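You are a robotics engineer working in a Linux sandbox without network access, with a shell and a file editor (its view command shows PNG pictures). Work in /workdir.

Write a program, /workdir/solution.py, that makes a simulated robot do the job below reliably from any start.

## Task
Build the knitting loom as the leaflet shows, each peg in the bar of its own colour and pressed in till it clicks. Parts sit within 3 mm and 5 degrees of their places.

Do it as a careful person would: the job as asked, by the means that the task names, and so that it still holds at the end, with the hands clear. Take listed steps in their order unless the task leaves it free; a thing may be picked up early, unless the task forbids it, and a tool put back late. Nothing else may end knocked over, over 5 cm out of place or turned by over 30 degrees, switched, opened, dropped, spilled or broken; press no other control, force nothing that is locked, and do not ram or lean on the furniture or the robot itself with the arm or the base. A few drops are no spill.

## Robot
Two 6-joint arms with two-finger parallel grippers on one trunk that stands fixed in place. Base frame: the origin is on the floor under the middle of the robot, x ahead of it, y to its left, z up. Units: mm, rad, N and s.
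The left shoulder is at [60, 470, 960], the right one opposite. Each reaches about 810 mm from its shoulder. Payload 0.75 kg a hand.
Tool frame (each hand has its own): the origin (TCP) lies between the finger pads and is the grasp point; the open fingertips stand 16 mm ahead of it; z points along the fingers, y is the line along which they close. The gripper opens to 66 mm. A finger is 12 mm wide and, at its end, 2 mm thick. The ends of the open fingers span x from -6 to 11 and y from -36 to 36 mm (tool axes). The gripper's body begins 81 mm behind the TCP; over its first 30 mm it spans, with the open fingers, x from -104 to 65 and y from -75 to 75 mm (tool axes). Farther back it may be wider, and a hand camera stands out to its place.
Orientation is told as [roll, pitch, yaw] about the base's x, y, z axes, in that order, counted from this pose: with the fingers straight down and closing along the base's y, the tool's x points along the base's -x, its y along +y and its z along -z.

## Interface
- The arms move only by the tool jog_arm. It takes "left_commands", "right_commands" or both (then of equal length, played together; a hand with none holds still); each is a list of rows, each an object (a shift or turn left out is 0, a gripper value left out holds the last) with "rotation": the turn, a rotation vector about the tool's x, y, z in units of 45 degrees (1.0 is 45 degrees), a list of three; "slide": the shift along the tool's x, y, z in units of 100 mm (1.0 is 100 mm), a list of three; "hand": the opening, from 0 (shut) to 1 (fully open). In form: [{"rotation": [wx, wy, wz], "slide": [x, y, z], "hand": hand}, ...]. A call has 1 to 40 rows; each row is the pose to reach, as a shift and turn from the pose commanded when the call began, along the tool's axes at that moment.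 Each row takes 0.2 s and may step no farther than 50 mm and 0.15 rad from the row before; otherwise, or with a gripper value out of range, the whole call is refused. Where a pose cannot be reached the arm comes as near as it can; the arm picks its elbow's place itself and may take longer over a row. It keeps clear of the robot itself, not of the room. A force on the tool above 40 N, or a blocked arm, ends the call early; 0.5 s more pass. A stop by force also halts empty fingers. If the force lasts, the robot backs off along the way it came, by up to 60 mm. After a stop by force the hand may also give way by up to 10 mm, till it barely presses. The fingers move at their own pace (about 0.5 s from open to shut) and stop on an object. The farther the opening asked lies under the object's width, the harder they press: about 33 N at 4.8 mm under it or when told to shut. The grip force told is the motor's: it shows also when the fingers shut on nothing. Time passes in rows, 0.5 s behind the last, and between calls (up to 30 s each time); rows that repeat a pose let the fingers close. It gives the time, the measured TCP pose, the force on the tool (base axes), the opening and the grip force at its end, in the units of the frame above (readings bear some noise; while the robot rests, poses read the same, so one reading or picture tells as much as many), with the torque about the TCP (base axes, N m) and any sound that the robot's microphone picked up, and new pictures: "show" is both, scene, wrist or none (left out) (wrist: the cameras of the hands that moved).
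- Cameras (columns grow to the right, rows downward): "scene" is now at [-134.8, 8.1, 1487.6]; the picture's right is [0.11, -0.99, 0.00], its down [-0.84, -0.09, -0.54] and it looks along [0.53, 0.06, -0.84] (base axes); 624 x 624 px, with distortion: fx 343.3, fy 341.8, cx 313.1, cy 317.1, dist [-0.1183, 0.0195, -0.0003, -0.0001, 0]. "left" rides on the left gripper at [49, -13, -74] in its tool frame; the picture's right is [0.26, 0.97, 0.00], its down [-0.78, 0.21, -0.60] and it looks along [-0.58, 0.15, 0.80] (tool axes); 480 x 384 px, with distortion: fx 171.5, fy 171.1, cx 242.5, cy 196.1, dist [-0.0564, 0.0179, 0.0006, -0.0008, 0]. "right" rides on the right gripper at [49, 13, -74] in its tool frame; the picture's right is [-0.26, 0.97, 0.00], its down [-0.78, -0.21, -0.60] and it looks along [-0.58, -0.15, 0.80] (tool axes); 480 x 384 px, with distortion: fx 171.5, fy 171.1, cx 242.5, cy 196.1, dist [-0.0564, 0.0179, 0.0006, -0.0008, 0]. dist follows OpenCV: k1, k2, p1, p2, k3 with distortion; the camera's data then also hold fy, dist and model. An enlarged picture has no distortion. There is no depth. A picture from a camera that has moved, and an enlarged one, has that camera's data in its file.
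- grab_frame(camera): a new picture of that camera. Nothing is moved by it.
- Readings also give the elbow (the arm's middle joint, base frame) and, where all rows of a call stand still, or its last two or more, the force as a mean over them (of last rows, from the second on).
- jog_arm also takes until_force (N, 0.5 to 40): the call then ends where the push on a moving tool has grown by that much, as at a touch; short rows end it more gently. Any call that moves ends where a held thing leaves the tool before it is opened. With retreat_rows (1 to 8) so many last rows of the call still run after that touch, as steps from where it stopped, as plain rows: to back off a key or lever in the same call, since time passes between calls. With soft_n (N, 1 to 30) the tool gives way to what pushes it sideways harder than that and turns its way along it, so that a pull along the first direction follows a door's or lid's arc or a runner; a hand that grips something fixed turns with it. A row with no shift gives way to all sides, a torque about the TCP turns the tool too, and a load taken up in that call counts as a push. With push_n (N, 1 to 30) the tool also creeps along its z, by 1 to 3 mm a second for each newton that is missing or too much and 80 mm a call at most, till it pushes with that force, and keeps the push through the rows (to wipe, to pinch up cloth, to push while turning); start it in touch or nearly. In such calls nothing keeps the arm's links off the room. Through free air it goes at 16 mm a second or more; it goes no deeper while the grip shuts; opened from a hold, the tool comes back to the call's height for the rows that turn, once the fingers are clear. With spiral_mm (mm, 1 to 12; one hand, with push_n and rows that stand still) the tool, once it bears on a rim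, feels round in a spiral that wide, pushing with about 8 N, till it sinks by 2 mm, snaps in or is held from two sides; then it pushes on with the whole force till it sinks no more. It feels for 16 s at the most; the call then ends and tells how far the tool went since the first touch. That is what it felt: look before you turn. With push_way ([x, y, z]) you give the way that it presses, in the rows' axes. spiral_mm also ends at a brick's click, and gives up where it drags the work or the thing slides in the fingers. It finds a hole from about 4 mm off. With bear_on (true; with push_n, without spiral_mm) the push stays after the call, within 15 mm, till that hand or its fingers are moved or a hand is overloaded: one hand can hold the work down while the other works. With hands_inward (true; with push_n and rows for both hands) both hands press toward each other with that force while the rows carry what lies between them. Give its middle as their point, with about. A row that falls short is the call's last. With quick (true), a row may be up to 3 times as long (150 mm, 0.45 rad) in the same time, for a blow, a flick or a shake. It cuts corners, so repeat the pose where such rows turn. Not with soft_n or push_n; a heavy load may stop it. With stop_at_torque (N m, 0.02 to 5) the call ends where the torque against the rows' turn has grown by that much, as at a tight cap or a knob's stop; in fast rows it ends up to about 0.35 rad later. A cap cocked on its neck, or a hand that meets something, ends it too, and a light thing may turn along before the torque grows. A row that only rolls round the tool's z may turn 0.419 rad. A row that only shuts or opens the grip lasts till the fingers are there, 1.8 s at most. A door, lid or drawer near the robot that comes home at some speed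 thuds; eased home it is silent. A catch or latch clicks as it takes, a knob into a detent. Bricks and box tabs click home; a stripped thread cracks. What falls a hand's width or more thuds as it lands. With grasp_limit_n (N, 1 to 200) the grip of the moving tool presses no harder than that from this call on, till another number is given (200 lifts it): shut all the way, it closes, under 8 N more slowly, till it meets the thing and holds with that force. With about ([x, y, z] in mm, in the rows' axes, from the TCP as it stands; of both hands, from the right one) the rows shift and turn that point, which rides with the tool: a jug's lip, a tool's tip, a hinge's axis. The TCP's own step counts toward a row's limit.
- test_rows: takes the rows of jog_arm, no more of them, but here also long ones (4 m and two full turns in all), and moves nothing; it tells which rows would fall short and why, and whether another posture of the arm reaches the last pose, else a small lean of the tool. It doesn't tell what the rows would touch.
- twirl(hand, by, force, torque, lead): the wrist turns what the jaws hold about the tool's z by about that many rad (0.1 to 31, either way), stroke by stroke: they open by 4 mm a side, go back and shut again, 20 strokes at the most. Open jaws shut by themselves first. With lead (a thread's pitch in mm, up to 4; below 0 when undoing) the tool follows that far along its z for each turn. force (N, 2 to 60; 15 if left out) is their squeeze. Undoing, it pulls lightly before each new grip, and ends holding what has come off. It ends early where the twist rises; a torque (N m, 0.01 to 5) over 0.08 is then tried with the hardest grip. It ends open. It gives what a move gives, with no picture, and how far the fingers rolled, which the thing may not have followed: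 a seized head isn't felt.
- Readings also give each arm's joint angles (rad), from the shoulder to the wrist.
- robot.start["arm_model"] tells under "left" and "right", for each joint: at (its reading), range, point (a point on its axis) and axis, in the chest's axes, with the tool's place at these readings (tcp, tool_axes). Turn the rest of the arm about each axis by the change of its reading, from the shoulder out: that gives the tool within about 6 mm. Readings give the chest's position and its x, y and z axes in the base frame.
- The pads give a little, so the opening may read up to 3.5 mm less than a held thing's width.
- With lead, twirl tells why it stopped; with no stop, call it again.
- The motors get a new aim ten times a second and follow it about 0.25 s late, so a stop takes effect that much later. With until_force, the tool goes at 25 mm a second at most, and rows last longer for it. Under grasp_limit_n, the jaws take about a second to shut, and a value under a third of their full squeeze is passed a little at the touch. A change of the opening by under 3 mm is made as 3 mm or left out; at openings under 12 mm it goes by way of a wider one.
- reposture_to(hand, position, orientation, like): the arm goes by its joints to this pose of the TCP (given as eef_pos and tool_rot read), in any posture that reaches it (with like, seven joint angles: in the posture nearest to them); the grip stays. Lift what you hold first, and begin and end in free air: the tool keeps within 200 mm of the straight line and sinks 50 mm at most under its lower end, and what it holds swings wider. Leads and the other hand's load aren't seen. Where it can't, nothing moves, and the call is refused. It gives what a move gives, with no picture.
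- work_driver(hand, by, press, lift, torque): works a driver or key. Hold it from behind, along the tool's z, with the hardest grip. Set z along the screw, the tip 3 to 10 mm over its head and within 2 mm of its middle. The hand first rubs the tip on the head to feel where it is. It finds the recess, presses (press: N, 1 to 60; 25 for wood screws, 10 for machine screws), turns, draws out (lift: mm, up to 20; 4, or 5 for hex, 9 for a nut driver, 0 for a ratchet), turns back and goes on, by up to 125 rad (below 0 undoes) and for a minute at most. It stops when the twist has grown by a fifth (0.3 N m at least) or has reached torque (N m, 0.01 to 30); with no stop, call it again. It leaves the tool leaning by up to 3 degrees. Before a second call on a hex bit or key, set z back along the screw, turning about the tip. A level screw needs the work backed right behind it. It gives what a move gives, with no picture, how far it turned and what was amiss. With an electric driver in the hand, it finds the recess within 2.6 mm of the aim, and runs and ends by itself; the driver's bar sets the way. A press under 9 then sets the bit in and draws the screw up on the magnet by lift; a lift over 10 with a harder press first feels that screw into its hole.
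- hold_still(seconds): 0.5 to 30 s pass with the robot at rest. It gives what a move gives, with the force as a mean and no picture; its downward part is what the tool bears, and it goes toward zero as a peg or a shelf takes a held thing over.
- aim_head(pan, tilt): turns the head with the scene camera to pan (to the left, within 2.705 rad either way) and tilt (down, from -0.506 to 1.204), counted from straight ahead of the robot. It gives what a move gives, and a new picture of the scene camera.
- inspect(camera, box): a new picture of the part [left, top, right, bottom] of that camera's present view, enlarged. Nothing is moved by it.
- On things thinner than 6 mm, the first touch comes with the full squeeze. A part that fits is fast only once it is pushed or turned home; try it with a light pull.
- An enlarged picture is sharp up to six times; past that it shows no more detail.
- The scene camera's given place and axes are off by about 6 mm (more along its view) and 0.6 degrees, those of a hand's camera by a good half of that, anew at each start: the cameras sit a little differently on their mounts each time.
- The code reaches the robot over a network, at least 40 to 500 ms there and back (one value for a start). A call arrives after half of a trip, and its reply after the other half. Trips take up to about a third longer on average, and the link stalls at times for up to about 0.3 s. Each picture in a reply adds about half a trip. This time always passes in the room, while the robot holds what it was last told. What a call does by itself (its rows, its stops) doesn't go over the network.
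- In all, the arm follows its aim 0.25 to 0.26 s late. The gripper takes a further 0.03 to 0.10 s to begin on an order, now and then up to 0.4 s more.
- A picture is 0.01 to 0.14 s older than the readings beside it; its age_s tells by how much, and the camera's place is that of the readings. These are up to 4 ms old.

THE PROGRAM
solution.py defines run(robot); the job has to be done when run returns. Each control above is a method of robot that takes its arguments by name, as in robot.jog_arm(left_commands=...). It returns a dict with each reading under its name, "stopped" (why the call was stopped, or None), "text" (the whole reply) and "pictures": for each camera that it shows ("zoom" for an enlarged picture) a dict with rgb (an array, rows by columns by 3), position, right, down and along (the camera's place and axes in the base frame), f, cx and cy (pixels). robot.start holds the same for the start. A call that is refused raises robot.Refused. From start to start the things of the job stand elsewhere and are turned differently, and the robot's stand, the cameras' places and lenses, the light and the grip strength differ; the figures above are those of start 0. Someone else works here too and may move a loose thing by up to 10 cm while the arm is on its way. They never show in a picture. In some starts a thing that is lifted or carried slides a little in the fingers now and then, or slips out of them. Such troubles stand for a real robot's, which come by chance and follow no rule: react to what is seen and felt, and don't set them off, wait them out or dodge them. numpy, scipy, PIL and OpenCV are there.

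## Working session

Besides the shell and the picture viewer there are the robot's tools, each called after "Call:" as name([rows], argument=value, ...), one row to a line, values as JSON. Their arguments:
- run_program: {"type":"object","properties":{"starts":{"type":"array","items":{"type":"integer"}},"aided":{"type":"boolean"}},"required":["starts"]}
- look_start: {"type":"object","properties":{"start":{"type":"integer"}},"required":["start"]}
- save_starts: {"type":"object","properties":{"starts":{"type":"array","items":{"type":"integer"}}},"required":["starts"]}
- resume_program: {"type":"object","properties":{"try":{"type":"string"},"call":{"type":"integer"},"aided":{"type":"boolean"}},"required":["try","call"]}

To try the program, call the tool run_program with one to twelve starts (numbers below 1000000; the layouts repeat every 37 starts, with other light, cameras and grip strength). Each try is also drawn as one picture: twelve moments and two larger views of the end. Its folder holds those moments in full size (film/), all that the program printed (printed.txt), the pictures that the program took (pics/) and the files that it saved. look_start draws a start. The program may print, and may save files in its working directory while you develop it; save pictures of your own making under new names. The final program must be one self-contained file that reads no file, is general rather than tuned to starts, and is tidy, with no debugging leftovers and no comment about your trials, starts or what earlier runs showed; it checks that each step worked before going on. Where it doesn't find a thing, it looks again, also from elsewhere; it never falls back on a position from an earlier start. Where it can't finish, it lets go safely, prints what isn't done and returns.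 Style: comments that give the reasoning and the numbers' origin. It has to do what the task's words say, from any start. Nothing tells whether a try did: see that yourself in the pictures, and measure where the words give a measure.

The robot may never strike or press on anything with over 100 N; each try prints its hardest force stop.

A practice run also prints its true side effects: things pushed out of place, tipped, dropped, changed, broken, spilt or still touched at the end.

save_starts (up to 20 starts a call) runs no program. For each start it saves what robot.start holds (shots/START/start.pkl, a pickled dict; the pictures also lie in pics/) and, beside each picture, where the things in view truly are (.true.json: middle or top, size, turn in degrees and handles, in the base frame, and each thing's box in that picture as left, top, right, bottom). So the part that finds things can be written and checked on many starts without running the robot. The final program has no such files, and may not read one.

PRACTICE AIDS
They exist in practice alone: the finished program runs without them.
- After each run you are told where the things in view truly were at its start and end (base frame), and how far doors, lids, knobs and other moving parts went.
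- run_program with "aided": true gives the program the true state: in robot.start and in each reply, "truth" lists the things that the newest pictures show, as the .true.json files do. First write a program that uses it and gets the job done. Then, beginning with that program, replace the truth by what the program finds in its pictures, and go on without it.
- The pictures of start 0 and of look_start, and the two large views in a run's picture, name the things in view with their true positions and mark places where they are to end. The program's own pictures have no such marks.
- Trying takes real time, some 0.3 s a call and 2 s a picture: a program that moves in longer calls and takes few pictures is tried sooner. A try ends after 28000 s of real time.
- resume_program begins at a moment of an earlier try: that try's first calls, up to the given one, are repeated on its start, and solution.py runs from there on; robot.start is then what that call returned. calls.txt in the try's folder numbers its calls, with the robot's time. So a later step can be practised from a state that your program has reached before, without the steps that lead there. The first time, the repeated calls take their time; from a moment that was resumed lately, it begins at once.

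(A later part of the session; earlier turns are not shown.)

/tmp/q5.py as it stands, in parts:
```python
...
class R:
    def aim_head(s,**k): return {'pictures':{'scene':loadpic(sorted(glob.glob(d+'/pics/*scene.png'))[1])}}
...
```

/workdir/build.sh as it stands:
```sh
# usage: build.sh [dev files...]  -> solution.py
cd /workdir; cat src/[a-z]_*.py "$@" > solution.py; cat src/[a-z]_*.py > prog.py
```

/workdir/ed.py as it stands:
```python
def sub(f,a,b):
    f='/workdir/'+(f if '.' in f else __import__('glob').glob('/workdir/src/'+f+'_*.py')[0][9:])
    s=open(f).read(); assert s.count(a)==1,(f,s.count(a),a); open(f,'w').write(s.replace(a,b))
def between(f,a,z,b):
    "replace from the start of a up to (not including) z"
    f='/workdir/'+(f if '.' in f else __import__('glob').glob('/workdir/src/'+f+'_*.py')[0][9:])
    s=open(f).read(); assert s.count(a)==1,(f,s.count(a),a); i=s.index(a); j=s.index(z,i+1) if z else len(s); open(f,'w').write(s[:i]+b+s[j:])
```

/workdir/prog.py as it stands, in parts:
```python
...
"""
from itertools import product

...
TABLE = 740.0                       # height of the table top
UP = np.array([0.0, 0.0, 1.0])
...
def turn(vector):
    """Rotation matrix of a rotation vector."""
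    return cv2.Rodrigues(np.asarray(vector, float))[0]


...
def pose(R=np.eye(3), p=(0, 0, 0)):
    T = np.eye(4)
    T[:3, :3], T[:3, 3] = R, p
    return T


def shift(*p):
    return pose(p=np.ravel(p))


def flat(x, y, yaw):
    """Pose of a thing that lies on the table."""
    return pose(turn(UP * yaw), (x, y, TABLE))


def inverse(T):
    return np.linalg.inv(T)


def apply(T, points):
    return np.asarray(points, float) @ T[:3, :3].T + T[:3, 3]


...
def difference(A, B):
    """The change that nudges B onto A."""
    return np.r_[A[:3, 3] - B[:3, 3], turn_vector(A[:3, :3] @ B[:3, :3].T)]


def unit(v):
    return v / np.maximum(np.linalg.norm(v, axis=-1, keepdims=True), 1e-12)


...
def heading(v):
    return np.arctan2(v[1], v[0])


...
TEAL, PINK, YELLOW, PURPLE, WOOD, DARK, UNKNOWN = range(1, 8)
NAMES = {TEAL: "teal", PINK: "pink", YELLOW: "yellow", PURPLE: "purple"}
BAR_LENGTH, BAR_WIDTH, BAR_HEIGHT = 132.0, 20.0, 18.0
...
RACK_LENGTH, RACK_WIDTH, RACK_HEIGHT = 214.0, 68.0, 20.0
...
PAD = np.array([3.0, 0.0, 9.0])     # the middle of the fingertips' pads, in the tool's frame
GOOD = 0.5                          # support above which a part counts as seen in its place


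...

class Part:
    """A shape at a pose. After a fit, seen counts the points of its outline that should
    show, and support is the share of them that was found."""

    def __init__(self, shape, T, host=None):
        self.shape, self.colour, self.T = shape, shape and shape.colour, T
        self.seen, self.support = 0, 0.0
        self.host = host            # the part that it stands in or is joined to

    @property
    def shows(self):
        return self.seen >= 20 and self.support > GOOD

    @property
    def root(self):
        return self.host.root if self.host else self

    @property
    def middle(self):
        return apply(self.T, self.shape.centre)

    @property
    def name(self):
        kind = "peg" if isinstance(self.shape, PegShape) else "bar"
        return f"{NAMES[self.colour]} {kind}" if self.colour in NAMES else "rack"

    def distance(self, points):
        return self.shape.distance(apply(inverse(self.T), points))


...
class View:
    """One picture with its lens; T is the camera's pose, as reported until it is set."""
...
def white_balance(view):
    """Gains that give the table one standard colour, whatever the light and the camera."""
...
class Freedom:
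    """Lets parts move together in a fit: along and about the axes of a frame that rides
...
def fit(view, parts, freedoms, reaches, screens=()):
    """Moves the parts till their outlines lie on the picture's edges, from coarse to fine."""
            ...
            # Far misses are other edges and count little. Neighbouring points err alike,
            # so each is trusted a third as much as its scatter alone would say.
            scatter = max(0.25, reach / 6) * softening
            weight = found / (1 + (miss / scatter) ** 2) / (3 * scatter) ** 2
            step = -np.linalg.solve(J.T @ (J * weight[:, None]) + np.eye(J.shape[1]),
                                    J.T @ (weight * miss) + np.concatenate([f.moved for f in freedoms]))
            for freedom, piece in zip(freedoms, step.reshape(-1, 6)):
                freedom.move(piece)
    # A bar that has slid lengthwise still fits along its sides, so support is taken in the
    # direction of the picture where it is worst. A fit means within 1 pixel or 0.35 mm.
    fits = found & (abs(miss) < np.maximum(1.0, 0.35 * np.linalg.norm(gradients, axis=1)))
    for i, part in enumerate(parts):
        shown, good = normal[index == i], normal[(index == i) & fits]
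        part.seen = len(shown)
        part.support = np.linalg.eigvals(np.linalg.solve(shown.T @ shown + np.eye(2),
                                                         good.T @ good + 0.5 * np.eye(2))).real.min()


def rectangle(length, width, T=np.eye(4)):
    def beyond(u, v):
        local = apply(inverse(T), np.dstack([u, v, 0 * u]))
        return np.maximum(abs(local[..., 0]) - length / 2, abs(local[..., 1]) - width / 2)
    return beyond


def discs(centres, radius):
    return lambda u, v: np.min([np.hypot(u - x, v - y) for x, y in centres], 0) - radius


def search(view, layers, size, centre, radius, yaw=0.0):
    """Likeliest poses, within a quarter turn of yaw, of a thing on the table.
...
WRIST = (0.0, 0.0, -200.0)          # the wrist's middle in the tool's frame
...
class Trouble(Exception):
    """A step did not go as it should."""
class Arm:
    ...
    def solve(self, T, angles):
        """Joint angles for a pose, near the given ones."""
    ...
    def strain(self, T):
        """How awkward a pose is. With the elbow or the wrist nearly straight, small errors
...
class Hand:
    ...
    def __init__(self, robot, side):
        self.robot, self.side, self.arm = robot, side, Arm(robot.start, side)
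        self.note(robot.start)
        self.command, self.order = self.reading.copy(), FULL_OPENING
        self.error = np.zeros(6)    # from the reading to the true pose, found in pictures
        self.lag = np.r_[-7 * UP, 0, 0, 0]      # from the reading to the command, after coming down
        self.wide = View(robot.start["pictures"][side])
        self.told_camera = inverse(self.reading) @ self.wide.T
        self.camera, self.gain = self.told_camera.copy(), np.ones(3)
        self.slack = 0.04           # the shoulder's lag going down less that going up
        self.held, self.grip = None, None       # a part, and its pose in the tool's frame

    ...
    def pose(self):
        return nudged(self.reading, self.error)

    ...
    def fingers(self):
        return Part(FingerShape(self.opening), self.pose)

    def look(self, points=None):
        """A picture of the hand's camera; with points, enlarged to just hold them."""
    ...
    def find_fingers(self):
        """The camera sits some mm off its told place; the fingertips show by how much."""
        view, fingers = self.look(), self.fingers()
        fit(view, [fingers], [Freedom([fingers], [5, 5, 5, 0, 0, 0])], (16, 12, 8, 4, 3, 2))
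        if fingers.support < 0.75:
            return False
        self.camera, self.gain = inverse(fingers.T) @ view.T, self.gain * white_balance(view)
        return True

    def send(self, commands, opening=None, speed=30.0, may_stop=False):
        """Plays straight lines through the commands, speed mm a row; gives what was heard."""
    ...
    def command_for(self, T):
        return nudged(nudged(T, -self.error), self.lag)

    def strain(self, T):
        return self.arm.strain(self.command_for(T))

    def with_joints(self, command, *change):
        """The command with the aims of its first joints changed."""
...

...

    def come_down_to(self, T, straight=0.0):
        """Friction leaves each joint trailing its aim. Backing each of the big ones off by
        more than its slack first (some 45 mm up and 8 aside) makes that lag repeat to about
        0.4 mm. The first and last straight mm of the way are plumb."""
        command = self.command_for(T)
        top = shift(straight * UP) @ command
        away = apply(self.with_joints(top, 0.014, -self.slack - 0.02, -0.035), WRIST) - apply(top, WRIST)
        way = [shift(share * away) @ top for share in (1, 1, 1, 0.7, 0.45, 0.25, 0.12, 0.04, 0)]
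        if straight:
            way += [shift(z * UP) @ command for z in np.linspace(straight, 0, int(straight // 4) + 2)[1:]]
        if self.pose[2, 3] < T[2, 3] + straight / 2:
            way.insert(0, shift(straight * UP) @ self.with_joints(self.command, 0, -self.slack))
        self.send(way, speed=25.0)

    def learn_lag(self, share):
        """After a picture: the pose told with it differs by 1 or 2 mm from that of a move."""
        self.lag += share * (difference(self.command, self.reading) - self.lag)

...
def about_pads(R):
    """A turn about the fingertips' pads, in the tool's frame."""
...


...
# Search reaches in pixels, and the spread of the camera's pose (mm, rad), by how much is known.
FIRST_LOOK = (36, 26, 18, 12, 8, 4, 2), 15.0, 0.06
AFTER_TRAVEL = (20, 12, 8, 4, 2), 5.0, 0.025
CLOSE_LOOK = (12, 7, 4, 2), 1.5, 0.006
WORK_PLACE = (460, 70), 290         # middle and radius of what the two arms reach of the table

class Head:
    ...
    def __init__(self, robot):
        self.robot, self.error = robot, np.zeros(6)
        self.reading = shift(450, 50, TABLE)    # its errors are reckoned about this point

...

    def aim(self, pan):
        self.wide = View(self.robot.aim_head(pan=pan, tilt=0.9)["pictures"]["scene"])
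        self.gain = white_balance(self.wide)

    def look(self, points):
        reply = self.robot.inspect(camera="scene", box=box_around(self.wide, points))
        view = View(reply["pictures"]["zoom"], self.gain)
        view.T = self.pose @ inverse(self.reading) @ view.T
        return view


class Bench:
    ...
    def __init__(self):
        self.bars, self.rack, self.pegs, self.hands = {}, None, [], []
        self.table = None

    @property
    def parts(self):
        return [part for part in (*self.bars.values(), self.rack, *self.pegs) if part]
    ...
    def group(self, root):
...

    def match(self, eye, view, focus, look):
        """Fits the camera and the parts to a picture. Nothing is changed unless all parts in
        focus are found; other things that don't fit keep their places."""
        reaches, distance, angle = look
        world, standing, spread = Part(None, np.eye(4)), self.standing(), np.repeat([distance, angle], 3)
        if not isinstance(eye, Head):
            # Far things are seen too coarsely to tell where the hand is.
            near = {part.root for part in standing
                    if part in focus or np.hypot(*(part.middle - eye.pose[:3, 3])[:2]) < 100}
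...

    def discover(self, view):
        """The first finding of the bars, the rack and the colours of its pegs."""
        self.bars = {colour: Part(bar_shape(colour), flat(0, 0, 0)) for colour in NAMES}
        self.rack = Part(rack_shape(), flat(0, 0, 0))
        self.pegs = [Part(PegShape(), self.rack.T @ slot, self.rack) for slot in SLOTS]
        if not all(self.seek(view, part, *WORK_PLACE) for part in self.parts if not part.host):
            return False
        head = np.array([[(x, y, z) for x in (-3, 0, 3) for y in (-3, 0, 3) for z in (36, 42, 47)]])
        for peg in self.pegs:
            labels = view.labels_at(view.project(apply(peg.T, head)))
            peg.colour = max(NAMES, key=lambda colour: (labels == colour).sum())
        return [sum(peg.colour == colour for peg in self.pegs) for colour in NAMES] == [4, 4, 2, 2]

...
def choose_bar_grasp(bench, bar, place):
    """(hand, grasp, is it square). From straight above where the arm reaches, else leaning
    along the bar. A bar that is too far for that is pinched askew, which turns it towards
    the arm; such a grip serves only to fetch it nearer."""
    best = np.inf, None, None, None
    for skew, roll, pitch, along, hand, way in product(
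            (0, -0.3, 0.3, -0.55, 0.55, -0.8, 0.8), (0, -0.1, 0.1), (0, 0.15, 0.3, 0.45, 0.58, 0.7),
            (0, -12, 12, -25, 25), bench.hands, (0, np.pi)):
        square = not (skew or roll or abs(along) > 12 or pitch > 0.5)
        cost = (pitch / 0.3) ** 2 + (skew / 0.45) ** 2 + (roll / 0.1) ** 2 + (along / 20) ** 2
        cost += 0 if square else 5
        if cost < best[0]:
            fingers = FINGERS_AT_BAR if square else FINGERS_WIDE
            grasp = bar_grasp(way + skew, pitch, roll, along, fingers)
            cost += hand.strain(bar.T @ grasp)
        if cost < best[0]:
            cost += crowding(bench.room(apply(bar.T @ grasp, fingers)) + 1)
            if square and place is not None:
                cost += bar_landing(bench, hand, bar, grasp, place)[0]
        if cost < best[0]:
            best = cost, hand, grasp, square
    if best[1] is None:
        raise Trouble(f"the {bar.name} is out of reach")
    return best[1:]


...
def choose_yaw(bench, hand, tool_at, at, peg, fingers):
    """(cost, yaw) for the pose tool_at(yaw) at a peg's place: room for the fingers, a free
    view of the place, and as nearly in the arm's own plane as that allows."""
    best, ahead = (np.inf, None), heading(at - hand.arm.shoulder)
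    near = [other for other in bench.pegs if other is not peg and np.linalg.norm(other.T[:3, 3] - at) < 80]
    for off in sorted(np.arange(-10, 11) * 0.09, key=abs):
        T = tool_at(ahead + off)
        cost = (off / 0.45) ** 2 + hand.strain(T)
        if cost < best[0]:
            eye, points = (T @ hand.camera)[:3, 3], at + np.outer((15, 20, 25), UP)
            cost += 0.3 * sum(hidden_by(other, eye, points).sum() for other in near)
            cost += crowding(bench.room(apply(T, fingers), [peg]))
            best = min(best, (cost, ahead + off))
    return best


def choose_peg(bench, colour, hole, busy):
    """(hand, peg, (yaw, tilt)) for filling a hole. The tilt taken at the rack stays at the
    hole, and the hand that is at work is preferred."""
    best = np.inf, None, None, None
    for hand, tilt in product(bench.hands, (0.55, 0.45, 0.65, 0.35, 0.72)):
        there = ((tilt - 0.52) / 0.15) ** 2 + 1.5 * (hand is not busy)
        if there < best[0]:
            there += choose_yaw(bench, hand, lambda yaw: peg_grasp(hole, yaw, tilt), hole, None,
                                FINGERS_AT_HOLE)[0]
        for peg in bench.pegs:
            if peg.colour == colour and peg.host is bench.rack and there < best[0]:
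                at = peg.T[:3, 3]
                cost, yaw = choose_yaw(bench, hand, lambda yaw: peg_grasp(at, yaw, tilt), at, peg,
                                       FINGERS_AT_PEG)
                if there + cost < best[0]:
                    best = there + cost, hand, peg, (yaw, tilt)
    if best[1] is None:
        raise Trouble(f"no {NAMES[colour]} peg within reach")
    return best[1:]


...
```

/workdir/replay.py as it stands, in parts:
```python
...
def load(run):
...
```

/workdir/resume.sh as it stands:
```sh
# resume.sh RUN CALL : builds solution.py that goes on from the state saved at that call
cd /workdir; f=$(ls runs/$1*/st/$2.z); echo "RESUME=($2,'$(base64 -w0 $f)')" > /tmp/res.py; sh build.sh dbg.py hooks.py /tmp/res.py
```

Call:
resume_program(try="026_start11", call=373, aided=true)

```text
start 11: the program ran to its end; ended at 856 s after 75 calls; force stops 0; side effects: loom peg is still touched; loom peg does not stay where it was left; picture: runs/029_start11/film.png
truly, at the start (base frame, mm): loom bar middle [432.0, 172.0, 749.0], turned -6.0 degrees; loom bar middle [484.0, 72.0, 749.0], turned 28.0 degrees; loom bar middle [368.0, 65.0, 749.0], turned 72.0 degrees; loom bar middle [603.0, 138.0, 749.0], turned 107.0 degrees; loom peg middle [356.0, -73.0, 770.0], turned 88.0 degrees; loom peg middle [464.0, -77.0, 770.0], turned 88.0 degrees; loom peg middle [321.0, -34.0, 770.0], turned 88.0 degrees; loom peg middle [429.0, -38.0, 770.0], turned 88.0 degrees; loom peg middle [393.0, -37.0, 770.0], turned 88.0 degrees; loom peg middle [501.0, -40.0, 770.0], turned 88.0 degrees; loom peg middle [428.0, -76.0, 770.0], turned 88.0 degrees; loom peg middle [500.0, -78.0, 770.0], turned 88.0 degrees; loom peg middle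 [357.0, -35.0, 770.0], turned 88.0 degrees; loom peg middle [392.0, -75.0, 770.0], turned 88.0 degrees; loom peg middle [465.0, -39.0, 770.0], turned 88.0 degrees; loom peg middle [320.0, -72.0, 770.0], turned 88.0 degrees
truly, at the end (base frame, mm): loom bar middle [378.0, 131.0, 749.0], turned -16.0 degrees; loom bar middle [354.0, 44.0, 749.0], turned -16.0 degrees; loom bar middle [323.0, 100.0, 749.0], turned 74.0 degrees; loom bar middle [409.0, 75.0, 749.0], turned 75.0 degrees; loom peg middle [334.0, 143.0, 768.0], turned 84.0 degrees; loom peg middle [363.0, 135.0, 768.0], turned 147.0 degrees; loom peg middle [397.0, 32.0, 768.0], turned 98.0 degrees; loom peg middle [311.0, 57.0, 768.0], turned 55.0 degrees; loom peg middle [421.0, 118.0, 768.0], turned 91.0 degrees; loom peg middle [392.0, 127.0, 768.0], turned 132.0 degrees; loom peg middle [340.0, 48.0, 768.0], turned 123.0 degrees; loom peg middle [368.0, 40.0, 768.0], turned 68.0 degrees; loom peg middle [360.0, -34.0, 770.0], turned 87.0 degrees; loom peg middle [393.0, -74.0, 770.0], turned 84.0 degrees; loom peg middle [492.0, 29.0, 777.0], turned 88.0 degrees; loom peg middle [321.0, -68.0, 770.0], turned 86.0 degrees
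```

```bash
cd /workdir; cat runs/029*/log.txt | cut -c1-170 | tail -38
```

```text
span 567.4480014906787 slack 0.04490510388663861 [ 0.91  0.9   0.72 -0.22  1.07  0.43]
A
[[-2.7 -2.6 -8.6 -2.9 10.7  6.4  5.1 -2.4 -2.  -8.5 -2.9  9.9  5.8 -0.3]
 [-3.3 -2.  -9.4 -3.2  5.9 15.7  4.5 -3.  -1.8 -9.7 -3.2  9.1 12.1  4.6]
 [-3.3 -1.5 -8.4 -1.3  6.7 12.8  4.6 -2.5 -1.3 -6.4 -1.3  4.8 13.  -4.5]
 [-2.3 -0.4 -9.   0.  10.3  9.8  3.3 -1.2 -0.6 -4.5  0.   2.5 11.2 -9.8]
 [-2.8 -0.4 -6.3  1.4 -1.3 26.2 -4.1 -1.1 -0.7 -5.   1.4  2.  14.3 -9.7]
 [-2.9 -2.3 -7.9 -2.4  7.  12.3  3.4 -2.1 -1.4 -6.9 -0.4  6.2  8.6 -2.7]
 [-3.2 -1.2 -8.2 -2.3  4.4 15.9  1.2 -3.1 -1.  -9.2 -2.3  5.5 16.3 -1.3]
 [-3.5 -1.5 -8.3 -1.6  3.2 20.1  4.3 -3.6 -1.  -9.9 -1.6  6.3 19.5  3.8]]
B
[[-4.1 -1.5 -9.4 -1.5  3.6 23.1  4.1 -3.4 -0.8 -7.3 -0.5  1.8 20.4 -1.5]
 [-2.9 -1.4 -9.1 -2.2  8.2 12.5  4.3 -1.2 -1.  -6.3 -0.2  5.4  8.9 -5.5]
 [-3.4 -2.3 -7.9 -3.9  3.1 18.6  3.8 -2.7 -2.1 -6.4 -1.9  3.3 14.9 -1.9]
 [-3.  -1.5 -8.6 -3.1  3.9 19.8  2.4 -3.1 -1.4 -8.6 -3.1  3.  21.2  1.6]
 [-4.2 -1.  -8.1 -0.2 -2.  28.6  4.3 -3.9 -0.8 -9.9 -0.2  4.1 23.   4.3]
 [-4.3 -2.4 -9.6 -3.1  2.6 23.6  5.5 -2.7 -1.8 -8.  -2.1  6.6 11.2 -0.9]
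 [-3.9 -2.2 -9.3 -3.5  3.2 20.4  5.8 -3.3 -1.9 -8.  -3.5  3.3 20.8  1.2]
 [-4.2 -1.4 -9.5 -1.3  1.6 29.4  5.2 -4.1 -1.2 -8.6 -1.3  1.6 25.   4.5]]
C
[[ -2.6  -2.9  -7.6  -5.5   0.5  22.5  -1.6  -3.3  -1.5  -9.8  -1.5   7.6  16.9   4.1]
 [ -4.1  -0.9  -9.   -1.6   1.3  27.2   4.8  -3.   -0.4  -7.5  -1.6  -1.5  28.6  -3.3]
 [ -4.1  -1.8  -8.5  -3.2  -1.5  28.4   5.2  -3.2  -1.5  -7.5  -1.2  -0.4  26.8  -4.3]
 [ -3.4  -1.7  -7.2  -1.3  -0.4  21.9  -1.   -2.8  -0.8  -4.9  -1.3  -2.2  23.1  -9.7]
 [ -4.5  -2.5  -9.3  -3.2  -1.4  35.1   4.3  -3.4  -2.   -7.   -3.2  -2.4  29.7  -1.3]
 [ -4.2  -1.9  -9.5  -2.    4.7  22.6   3.7  -4.7  -1.7  -9.2  -2.    3.9  21.9   5.4]
 [ -3.8  -1.4  -8.8  -0.3   1.7  23.4   5.5  -3.3  -0.8  -7.2  -0.3   0.8  23.8  -1. ]
 [ -2.6  -2.1  -8.9  -2.5   7.4  11.    4.6  -0.4  -1.5  -3.7  -2.5   0.6  12.4 -14.7]]
D
[[ -5.1  -1.1  -8.7  -1.2  -1.1  29.2   4.7  -4.5  -1.5  -9.7  -1.2   1.9  23.8   2.7]
 [ -4.4  -0.8  -8.1   0.1  -3.   34.1   5.1  -3.7  -0.4  -8.    0.1  -1.9  30.6  -2.6]
 [ -5.5  -1.2  -8.5   0.7  -6.1  40.2   5.3  -4.8  -0.8  -9.3   0.7  -1.   31.6   3.6]
 [ -4.4  -1.   -6.7  -0.4  -7.5  37.1   6.3  -4.4  -1.2  -8.2  -0.4  -4.2  35.3   0.5]
 [ -4.1  -1.8  -6.2  -1.   -8.   36.1   6.4  -4.1  -1.4  -9.1  -1.    0.1  28.5  -1.2]
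 [ -4.5  -2.1 -10.6  -2.6  -0.7  34.7   5.4  -3.7  -1.7  -7.3  -2.6  -2.7  30.3  -0.8]
 [ -3.6  -0.7  -5.5   0.7  -9.3  37.    7.4  -4.6  -0.6 -10.2   0.7  -1.1  35.3   4.1]
 [ -4.5  -1.8  -9.7   0.2  -1.5  35.8   4.5  -4.5  -1.4  -8.8   0.2  -3.4  35.3   2.6]]
END calls 448 clock 856.0 real 128
```

```bash
cd /workdir
cat > /tmp/slides.py <<'EOF'
import glob,re,sys,numpy as np
for d in sorted(sum([glob.glob('/workdir/runs/'+a+'*') for a in sys.argv[1:]],[])):
    last=None; out=[]; n=0; st=[]; cur=0
    for l in open(d+'/log.txt'):
        if l.startswith('pick_'): last=None; kind=l.split()[0]; n+=1
        m=re.search(r'grip \[(.*?)\] \[(.*?)\]',l)
        if m and ' OK ' in l:
            g=np.array((m[1]+' '+m[2]).split(),float)
            if last is None and (kind=='pick_peg' and (g[2]>39 or abs(np.hypot(g[0],g[2])-41.2)>2.5) or kind=='pick_bar' and g[2]>24): out.append(l.split()[0]+' first '+str(g))
            if last is not None and (np.linalg.norm(g[:3]-last[:3])>2 or np.linalg.norm(g[3:]-last[3:])>4): out.append(l.split()[0]+' '+str(last)+'->'+str(g))
            last=g
        if 'TEXT' in l and 'snap' not in l and 'jog_arm' in l and 'moved' not in l[:40]: out.append(l.strip()[:100])
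    print(d.split('/')[-1],n,out)
EOF
python3 /tmp/slides.py 025 026 | cut -c1-330
```

```text
025_start1 19 ['v044 first [ -5.4  -0.2  27.1 -31.    1.  -48. ]']
025_start2 7 []
025_start3 18 ['v045 first [  6.    1.1  24.2  -8.   -4.  -57. ]', 'v064 first [ 23.1   0.   37.7 -29.    0.  -49. ]', 'v074 first [ 19.5   0.1  33.4 -29.    0.  -49. ]', 'v110 first [ 22.3   0.2  31.3 -34.   -0.  -46. ]']
025_start4 17 []
025_start5 4 ['v020 first [  1.   -0.2  33.1 -18.    1.  -54. ]']
025_start6 19 ['v014 [  2.2  -0.2  17.4   1.    1.  -57. ]->[  2.3  -0.2  19.8   0.    1.  -57. ]', 'v046 first [ -4.   -0.9  31.8 -14.    4.  -55. ]', 'v048 [ -3.   -0.4  32.4 -16.    3.  -55. ]->[ -2.9  -1.1  29.9 -14.    4.  -56. ]']
025_start7 19 ['v048 first [ -3.7   0.4  25.  -32.    0.  -48. ]']
025_start8 18 ['v056 first [ 14.6   0.2  33.1 -24.   -0.  -52. ]', 'v067 first [ 19.1   0.1  32.5 -29.   -0.  -49. ]', 'v096 first [ 27.7   0.   34.2 -34.    0.  -46. ]']
026_start10 18 ['v012 first [  3.3  -0.1  30.2   1.   -0.  -57. ]']
026_start11 14 []
026_start12 5 ['v050 [ -3.6  -1.   23.3 -16.    3.  -55. ]->[ -4.3  -1.   22.6 -12.    3.  -56. ]', 'v056 [ -4.2  -0.9  22.6 -12.    3.  -56. ]->[ -4.8  -0.9  21.8  -8.    3.  -57. ]']
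026_start13 19 []
026_start14 1 []
026_start15 19 ['v078 first [ 24.3  -0.5  37.1 -30.   -0.  -49. ]', 'v146 first [ 23.7   0.3  36.9 -29.    0.  -49. ]']
026_start16 20 ['v055 first [ -5.6  -0.4  26.  -31.   -1.  -48. ]']
026_start18 19 []
026_start19 4 []
026_start2 3 []
026_start5 17 ['v044 first [ -1.3   1.1  24.6 -24.   -2.  -52. ]']
026_start9 17 ['v079 first [ 18.8   0.2  33.8 -29.    0.  -49. ]', 'v118 first [ 22.7  -0.1  30.1 -37.    0.  -44. ]']
```

```bash
cd /workdir; grep -H 'FIRST\|  seek [a-z]* [a-z]* [TF]' runs/02[56]*/log.txt | grep -v 'seek.*(.*s)$.*xx' | grep 'FIRST' | cut -c6-150; grep -h ' NO ' runs/02[56]*/log.txt | wc -l; grep -h -A1 ' z NO' runs/02[56]*/log.txt | cut -c1-150 | head; python3 -c "
import json;d=json.load(open('/workdir/shots/3/pics/000_scene.true.json'));print(str(d)[:400])"
```

```text
025_start1/log.txt: v003 c9 l FIRST w OK [ 1.8 15.9  0.9 -1.4  1.2  3.1] yellowbb 260:0.99  
025_start1/log.txt: v052 c145 l FIRST w OK [ 1.9 17.1  1.5 -1.6  0.6  3.1] tealbarb 147:0.94 purplebb 188:0.55  grip [ 7.3  1.8 20.8] [-12.  -3. 
025_start2/log.txt: v003 c9 l FIRST w OK [ 2.4 11.3 -1.1  0.9 -1.2 -5.1] yellowbb 282:0.99  
025_start2/log.txt: v041 c111 l FIRST w OK [-2.3 14.5 -3.5  2.1 -4.  -5. ] tealbarb 119:0.88 purplebb 215:0.86  grip [-1.8  0.9 21.9] [-25.  -4. 
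025_start2/log.txt: v057 c151 r FIRST w NO [0. 0. 0. 0. 0. 0.] tealpegp 99:0.34 racka 83:0.86  
025_start4/log.txt: v003 c9 l FIRST w OK [-14.6   6.4   0.5   0.4   0.6   1. ] tealbarb 251:0.97  
025_start5/log.txt: v003 c15 l FIRST w OK [ 9.9 15.4  1.1 -0.6 -0.4 -1.9] yellowbb 232:0.91  
025_start5/log.txt: v040 c110 l FIRST w NO [11.2 15.6  1.6 -1.   1.  -2.3] tealbarb 167:0.37 yellowbb 174:0.92  grip [ 3.2  0.1 16.9] [ -1.   0. 
026_start10/log.txt: v172 c467 r FIRST w NO [ 0.9  3.5 -1.  -0.4  0.2 -1.1] purplebb 82:0.46 purplepp 95:0.89  grip [20.5  0.3 36.4] [-25.  -0. -
026_start12/log.txt: v003 c12 l FIRST w NO [0. 0. 0. 0. 0. 0.] yellowbb 232:0.12  
026_start12/log.txt: v013 c35 l FIRST w OK [12.5 16.8  1.9 -0.9  2.7 -1.8] tealbarb 247:0.99  
026_start12/log.txt: v033 c88 r FIRST w NO [0. 0. 0. 0. 0. 0.] yellowbb 225:0.11  
026_start13/log.txt: v044 c124 l FIRST w OK [ 3.3 -1.  -1.1  0.4 -1.6 -1.3] purplebb 285:0.52  
026_start14/log.txt: v003 c12 l FIRST w NO [0. 0. 0. 0. 0. 0.] pinkbarb 289:0.00  
026_start15/log.txt: v003 c12 l FIRST w NO [0. 0. 0. 0. 0. 0.] tealbarb 323:0.00  
026_start16/log.txt: v070 c193 r FIRST w OK [  0.7 -19.1  -0.5   0.9   1.1  -0.8] racka 50:0.95  
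026_start18/log.txt: v003 c12 l FIRST w OK [ 9.9 -5.1 -1.6 -0.1 -1.6  1.5] pinkbarb 262:0.99  
026_start19/log.txt: v029 c83 l FIRST w NO [-8.9  0.9 -1.3  2.1 -1.1  2.4] tealbarb 127:0.48 pinkbarb 216:0.91  grip [ 6.5  0.1 21.1] [ -8.  -0. 
026_start2/log.txt: v003 c9 l FIRST w OK [ 2.5 10.9 -1.2  0.9 -1.4 -5.2] yellowbb 281:0.96  
026_start5/log.txt: v003 c12 l FIRST w OK [10.1 15.2  1.3 -0.7 -0.4 -1.9] yellowbb 237:0.92  
46
 v149 c409 r close z NO [-1.1 16.4 -2.6 -0.9 -0.2 -0.6] purplebb 72:0.48 purplepp 99:0.93  grip [19.8  0.2 36.5] [-24.  -0. -52.]
 v150 c410 r wide w OK [-1.3 16.4 -2.2 -0.8 -0.1 -0.6] purplebb 82:0.61 purplepp 97:0.93  grip [20.   0.1 36.5] [-25.  -0. -52.]
--
 v152 c413 r close z NO [-1.3 16.5 -2.8 -0.9 -0.2 -0.7] purplebb 64:0.25  grip [19.8  0.2 36.3] [-24.  -0. -52.]
      miss 1.93 h10.2 a0.6 F[ 0. -1.  6.] w8.5 lag[-2.1 -2.8 -7.1] 
--
 v173 c472 r close z NO [ 2.   3.8  1.4  1.6  0.8 -1.2] purplebb 38:0.43  grip [20.5 -0.5 36. ] [-29.   1. -50.]
      miss 1.55 h9.0 a0.5 F[ 0. -1.  7.] w8.7 lag[-2.8 -1.6 -8.3] 
--
 v174 c476 r close z NO [-4.8 -2.4 -0.1  0.6 -0.2 -0.5] purplebb 81:0.41  grip [20.4  0.3 36.2] [-24.   0. -52.]
{'time_s': 0.0, 'things': [{'name': 'loom bar', 'centre': [460.0, 190.0, 749.0], 'size': [132.0, 20.0, 18.0], 'yaw': 9.0, 'tilt': 0, 'foot_top_z': [740.0, 758.0], 'box': [274, 303, 284, 344]}, {'name': 'loom bar', 'centre': [464.0, 98.0, 749.0], 'size': [132.0, 20.0, 18.0], 'yaw': -32.0, 'tilt': 0, 'foot_top_z': [740.0, 758.0], 'box': [294, 307, 332, 344]}, {'name': 'loom bar', 'centre': [332.0, 1
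```

```bash
cd /workdir; cp -r src /tmp/src_026; cat > /tmp/e.py <<'EOF'
from ed import *
# ---- shapes: pooled support
sub('b','GOOD = 0.5                          # support above which a part counts as seen in its place\n','')
between('b','class Part:','    @property\n    def root','''class Part:
    """A shape at a pose, and the part that it stands in or is joined to."""

    def __init__(self, shape, T, host=None):
        self.shape, self.colour, self.T, self.host = shape, shape and shape.colour, T, host
        self.tally = np.zeros((2, 2, 2))        # of the last fit; see support()

''')
between('c','''    # A bar that has slid lengthwise still''','def rectangle','''    # A point fits within 1 pixel or 0.35 mm. The tally sums the normals' outer products,
    # of the points that should show and of those that fit.
    fits = found & (abs(miss) < np.maximum(1.0, 0.35 * np.linalg.norm(gradients, axis=1)))
    for i, part in enumerate(parts):
        part.tally = np.array([normal[rows].T @ normal[rows] for rows in (index == i, (index == i) & fits)])


def seen(*parts):
    """How many points of these parts' outlines should have shown in the last fit."""
    return sum(part.tally[0].trace() for part in parts)


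def support(*parts):
    """The share of those points that fit. A bar that has slid lengthwise still fits along
    its sides, so the share is taken in the direction of the picture where it is worst."""
    shown, good = sum(part.tally for part in parts)
    return np.linalg.eigvals(np.linalg.solve(shown + np.eye(2), good + 0.5 * np.eye(2))).real.min()


def shows(*parts):
    """In its place a part has 0.5 to 1, by blur and shade; out of it, 0.2 or less."""
    return seen(*parts) >= 20 and support(*parts) > 0.4


''')
# ---- hand
sub('d','if fingers.support < 0.75:','if support(fingers) < 0.75:')
between('d','    def come_down_to','    def learn_lag','''    def come_down_to(self, T):
        """Friction leaves each joint trailing its aim. Backing each of the big ones off by
        more than its slack first (some 45 mm up and 8 aside) makes that lag repeat to about
        0.5 mm. The last leg slopes inward, which keeps a nearly straight elbow bending."""
        command = self.command_for(T)
        leg = 12 * UP + 4 * unit((command[:3, 3] - self.arm.shoulder) * (1, 1, 0))
        top = shift(leg) @ command
        away = apply(self.with_joints(top, 0.014, -self.slack - 0.02, -0.035), WRIST) - apply(top, WRIST)
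        way = [shift(share * away) @ top for share in (1, 1, 1, 0.7, 0.45, 0.25, 0.1, 0)]
        way += [shift(share * leg) @ command for share in (0.65, 0.3, 0)]
        if self.pose[2, 3] < T[2, 3] + 6:
            way.insert(0, shift(8 * UP) @ self.with_joints(self.command, 0, -self.slack))
        self.send(way, speed=25.0)

''')
sub('d','''        self.held, self.grip = None, None ''','''        self.located = False        # is the error known to a few mm?
        self.held, self.grip = None, None ''')
# ---- bench
between('e','FIRST_LOOK =','WORK_PLACE','''FIRST_LOOK = (26, 18, 12, 8, 4, 2), 12.0, 0.06
AFTER_TRAVEL = (20, 12, 8, 4, 2), 5.0, 0.025
CLOSE_LOOK = (12, 7, 4, 2), 1.5, 0.006
''')
sub('e','''        self.robot, self.error = robot, np.zeros(6)
''','''        self.robot, self.error, self.pan = robot, np.zeros(6), None
''')
between('e','    def aim(self, pan)','    def look(self, points)','''    def aim(self, pan):
        if pan != self.pan:
            self.wide = View(self.robot.aim_head(pan=pan, tilt=0.9)["pictures"]["scene"])
            self.gain, self.pan = white_balance(self.wide), pan

''')
sub('e','''        self.table = None

''','''        self.table = None
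        self.doubt, self.dice = 0.0, np.random.default_rng(0)

''')
between('e','    def match(self','    def discover','''    def shows(self, part):
        """The rack and the loom are judged together with all that belongs to them."""
        return shows(*self.group(part))

    def whim(self):
        """After a trouble, a random cost makes the next plan differ from the one that failed."""
        return self.doubt * self.dice.random()

    def match(self, eye, view, focus, look):
        """Fits the camera and the parts to a picture. Nothing is changed unless all parts in
        focus are found. A hand sees other things too coarsely to update them."""
        reaches, distance, angle = look
        world, standing, spread = Part(None, np.eye(4)), self.standing(), np.repeat([distance, angle], 3)
        by_hand = isinstance(eye, Hand)
        if by_hand:
            near = {part.root for part in standing
                    if part in focus or np.hypot(*(part.middle - eye.pose[:3, 3])[:2]) < 100}
            standing = [part for part in standing if part.root in near]
            spread *= 1.0 if any(part in focus for part in standing) else 0.05
        freedoms = [Freedom([world] + standing, spread, shift(eye.pose[:3, 3]))]
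        roots = [part for part in standing if not part.host]
        for root in roots:
            freedoms.append(Freedom(self.group(root), [2, 2, 0, 0, 0, 0.025], shift(root.middle)))
        for part in standing:
            if part in self.pegs and part in focus:
                freedoms.append(Freedom([part], [0.4, 0.4, 1.5, 0.02, 0.02, 0]))
            elif part in self.bars.values() and len(self.group(part.root)) > 1:
                play = [0.4, 0.4, 0, 0, 0, 0.006]       # of a bar in its notches
                freedoms.append(Freedom([part] + [p for p in self.pegs if p.host is part], play))
        parts = list(standing)
        if eye.held:
            # Between the pads a part can slide and swivel, but hardly move across them.
            eye.held.T = eye.pose @ eye.grip
            parts.append(eye.held)
            give = np.array([1, 0.3, 1, 0.015, 0.04, 0.015]) * distance ** 0.5
            freedoms.append(Freedom([eye.held], give, eye.pose @ shift(PAD)))
        before = {part: part.T for part in parts}
        fit(view, parts, freedoms, reaches, [eye.fingers()] if by_hand else [])
        back = inverse(world.T)
        found = all(self.shows(part) for part in focus)
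        updated = [part.root for part in focus] if by_hand else [root for root in roots if self.shows(root)]
        for part in parts:
            part.T = back @ part.T if found and part.root in updated else before[part]
        if found:
            eye.error, view.T = difference(back @ eye.pose, eye.reading), back @ view.T
            if eye.held:
                eye.grip = inverse(eye.pose) @ eye.held.T
        return found

    def locate(self, hand):
        """At first a hand may be 25 mm and 5 degrees off its reading. Of several guesses the
        one is kept with which most of the scene fits, so that a moved thing is outvoted."""
        view, (reaches, distance, angle) = hand.look(), FIRST_LOOK
        screens, best = [hand.fingers()], (80, None)
        if hand.held:
            screens.append(Part(hand.held.shape, hand.pose @ hand.grip))
        for x, y in product((0, -16, 16), repeat=2):
            world, parts = Part(None, np.eye(4)), [copy(part) for part in self.standing()]
            for part in [world] + parts:
                part.T = shift(x, y, 0) @ part.T
            fit(view, parts, [Freedom([world] + parts, np.repeat([distance, angle], 3),
                                      shift(hand.pose[:3, 3]))], reaches, screens)
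            score = sum(seen(part) * support(part) for part in parts if shows(part))
            if score > best[0]:
                best = score, difference(inverse(world.T) @ hand.pose, hand.reading)
        if best[1] is None:
            raise Trouble("the hand's camera knows nothing that it sees")
        hand.error, hand.located = best[1], True

    def seek(self, view, root):
        """Searches the head's picture for a thing that is not where it was, and moves it there."""
        members, back = self.group(root), inverse(root.T)
        if root is self.rack:
            slots = [(back @ peg.T)[:2, 3] for peg in members[1:]]
            layers = [([WOOD, *NAMES], TABLE + RACK_HEIGHT, rectangle(RACK_LENGTH, RACK_WIDTH), 8)]
            layers += [(list(NAMES), TABLE + 48, discs(slots, 6), 4)] if slots else []
        else:
            layers = [([bar.colour], TABLE + 10, rectangle(BAR_LENGTH, BAR_WIDTH, back @ bar.T), 8)
                      for bar in members if bar not in self.pegs]
        size = BAR_LENGTH if len(members) == 1 and root is not self.rack else 240
        offsets, best = [back @ part.T for part in members], (0.0, [part.T for part in members])
        for T in search(view, layers, size, *WORK_PLACE, heading(root.T[:3, 0])):
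            for part, offset in zip(members, offsets):
                part.T = T @ offset
            fit(view, members, [Freedom(members, [8, 8, 3, 0.03, 0.03, 0.1])], (12, 8, 4, 2))
            if shows(*members) and support(*members) > best[0]:
                level = flat(*root.T[:2, 3], heading(root.T[:3, 0]))
                best = support(*members), [level @ offset for offset in offsets]
        for part, T in zip(members, best[1]):
            part.T = T
        return best[0] > 0

    def seek_held(self, hand, view, grips):
        """Tries these poses of the held part in the fingers, and keeps the one that fits."""
        part, best = hand.held, (0.0, hand.grip)
        for grip in grips:
            part.T = hand.pose @ grip
            give = Freedom([part], [4, 1, 4, 0.08, 0.15, 0.08], hand.pose @ shift(PAD))
            fit(view, [part], [give], FIRST_LOOK[0], [hand.fingers()])
            if shows(part) and support(part) > best[0]:
                best = support(part), inverse(hand.pose) @ part.T
            if best[0] > 0.85:
                break
        hand.grip = best[1]
        part.T = hand.pose @ hand.grip

    def observe(self, hand, focus, close=None, look=AFTER_TRAVEL):
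        """Finds the parts in focus, and the one in the hand, in the hand's camera: in an
        enlarged picture about the points close, after a wide one where that is needed."""
        focus = list(focus) + ([hand.held] if hand.held else [])
        if close is not None and self.match(hand, hand.look(close), focus, CLOSE_LOOK):
            return
        view = hand.look()
        if not self.match(hand, view, focus, look):
            if hand.held and not shows(hand.held):
                self.seek_held(hand, view, [about_pads(turn([0, swivel, 0])) @ hand.grip
                                            for swivel in (0, -0.25, 0.25, -0.5, 0.5)])
            if not self.match(hand, view, focus, FIRST_LOOK):
                raise Trouble("cannot make out the " + " and the ".join(
                    part.name for part in focus if not self.shows(part)))
        if close is not None:
            self.match(hand, hand.look(close), focus, CLOSE_LOOK)

    def review(self, head, view):
        """Finds again whatever has been moved or has fallen; False if something is missing."""
        roots = [part for part in self.standing() if not part.host]
        self.match(head, view, [], AFTER_TRAVEL)
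        moved = [root for root in roots if not self.shows(root)]
        return not moved or (all([self.seek(view, root) for root in moved])
                             and self.match(head, view, roots, CLOSE_LOOK))

''')
sub('e','self.seek(view, part, *WORK_PLACE) for part in self.parts','self.seek(view, part) for part in self.parts')
sub('a','from itertools import product','from copy import copy\nfrom itertools import product')
# ---- plan
sub('f','''        cost += 0 if square else 5
''','''        cost += (0 if square else 5) + bench.whim()
''')
sub('f','cost = (off / 0.45) ** 2 + hand.strain(T)','cost = (off / 0.45) ** 2 + hand.strain(T) + bench.whim()')
sub('f','+ 1.5 * (hand is not busy)','+ 1.5 * (hand is not busy) + bench.whim()')
EOF
python3 /tmp/e.py; grep -n 'support\|\.seen\|\.shows\|GOOD' src/*.py | grep -v 'support(\|self.shows' 
```

```text
(no output)
```

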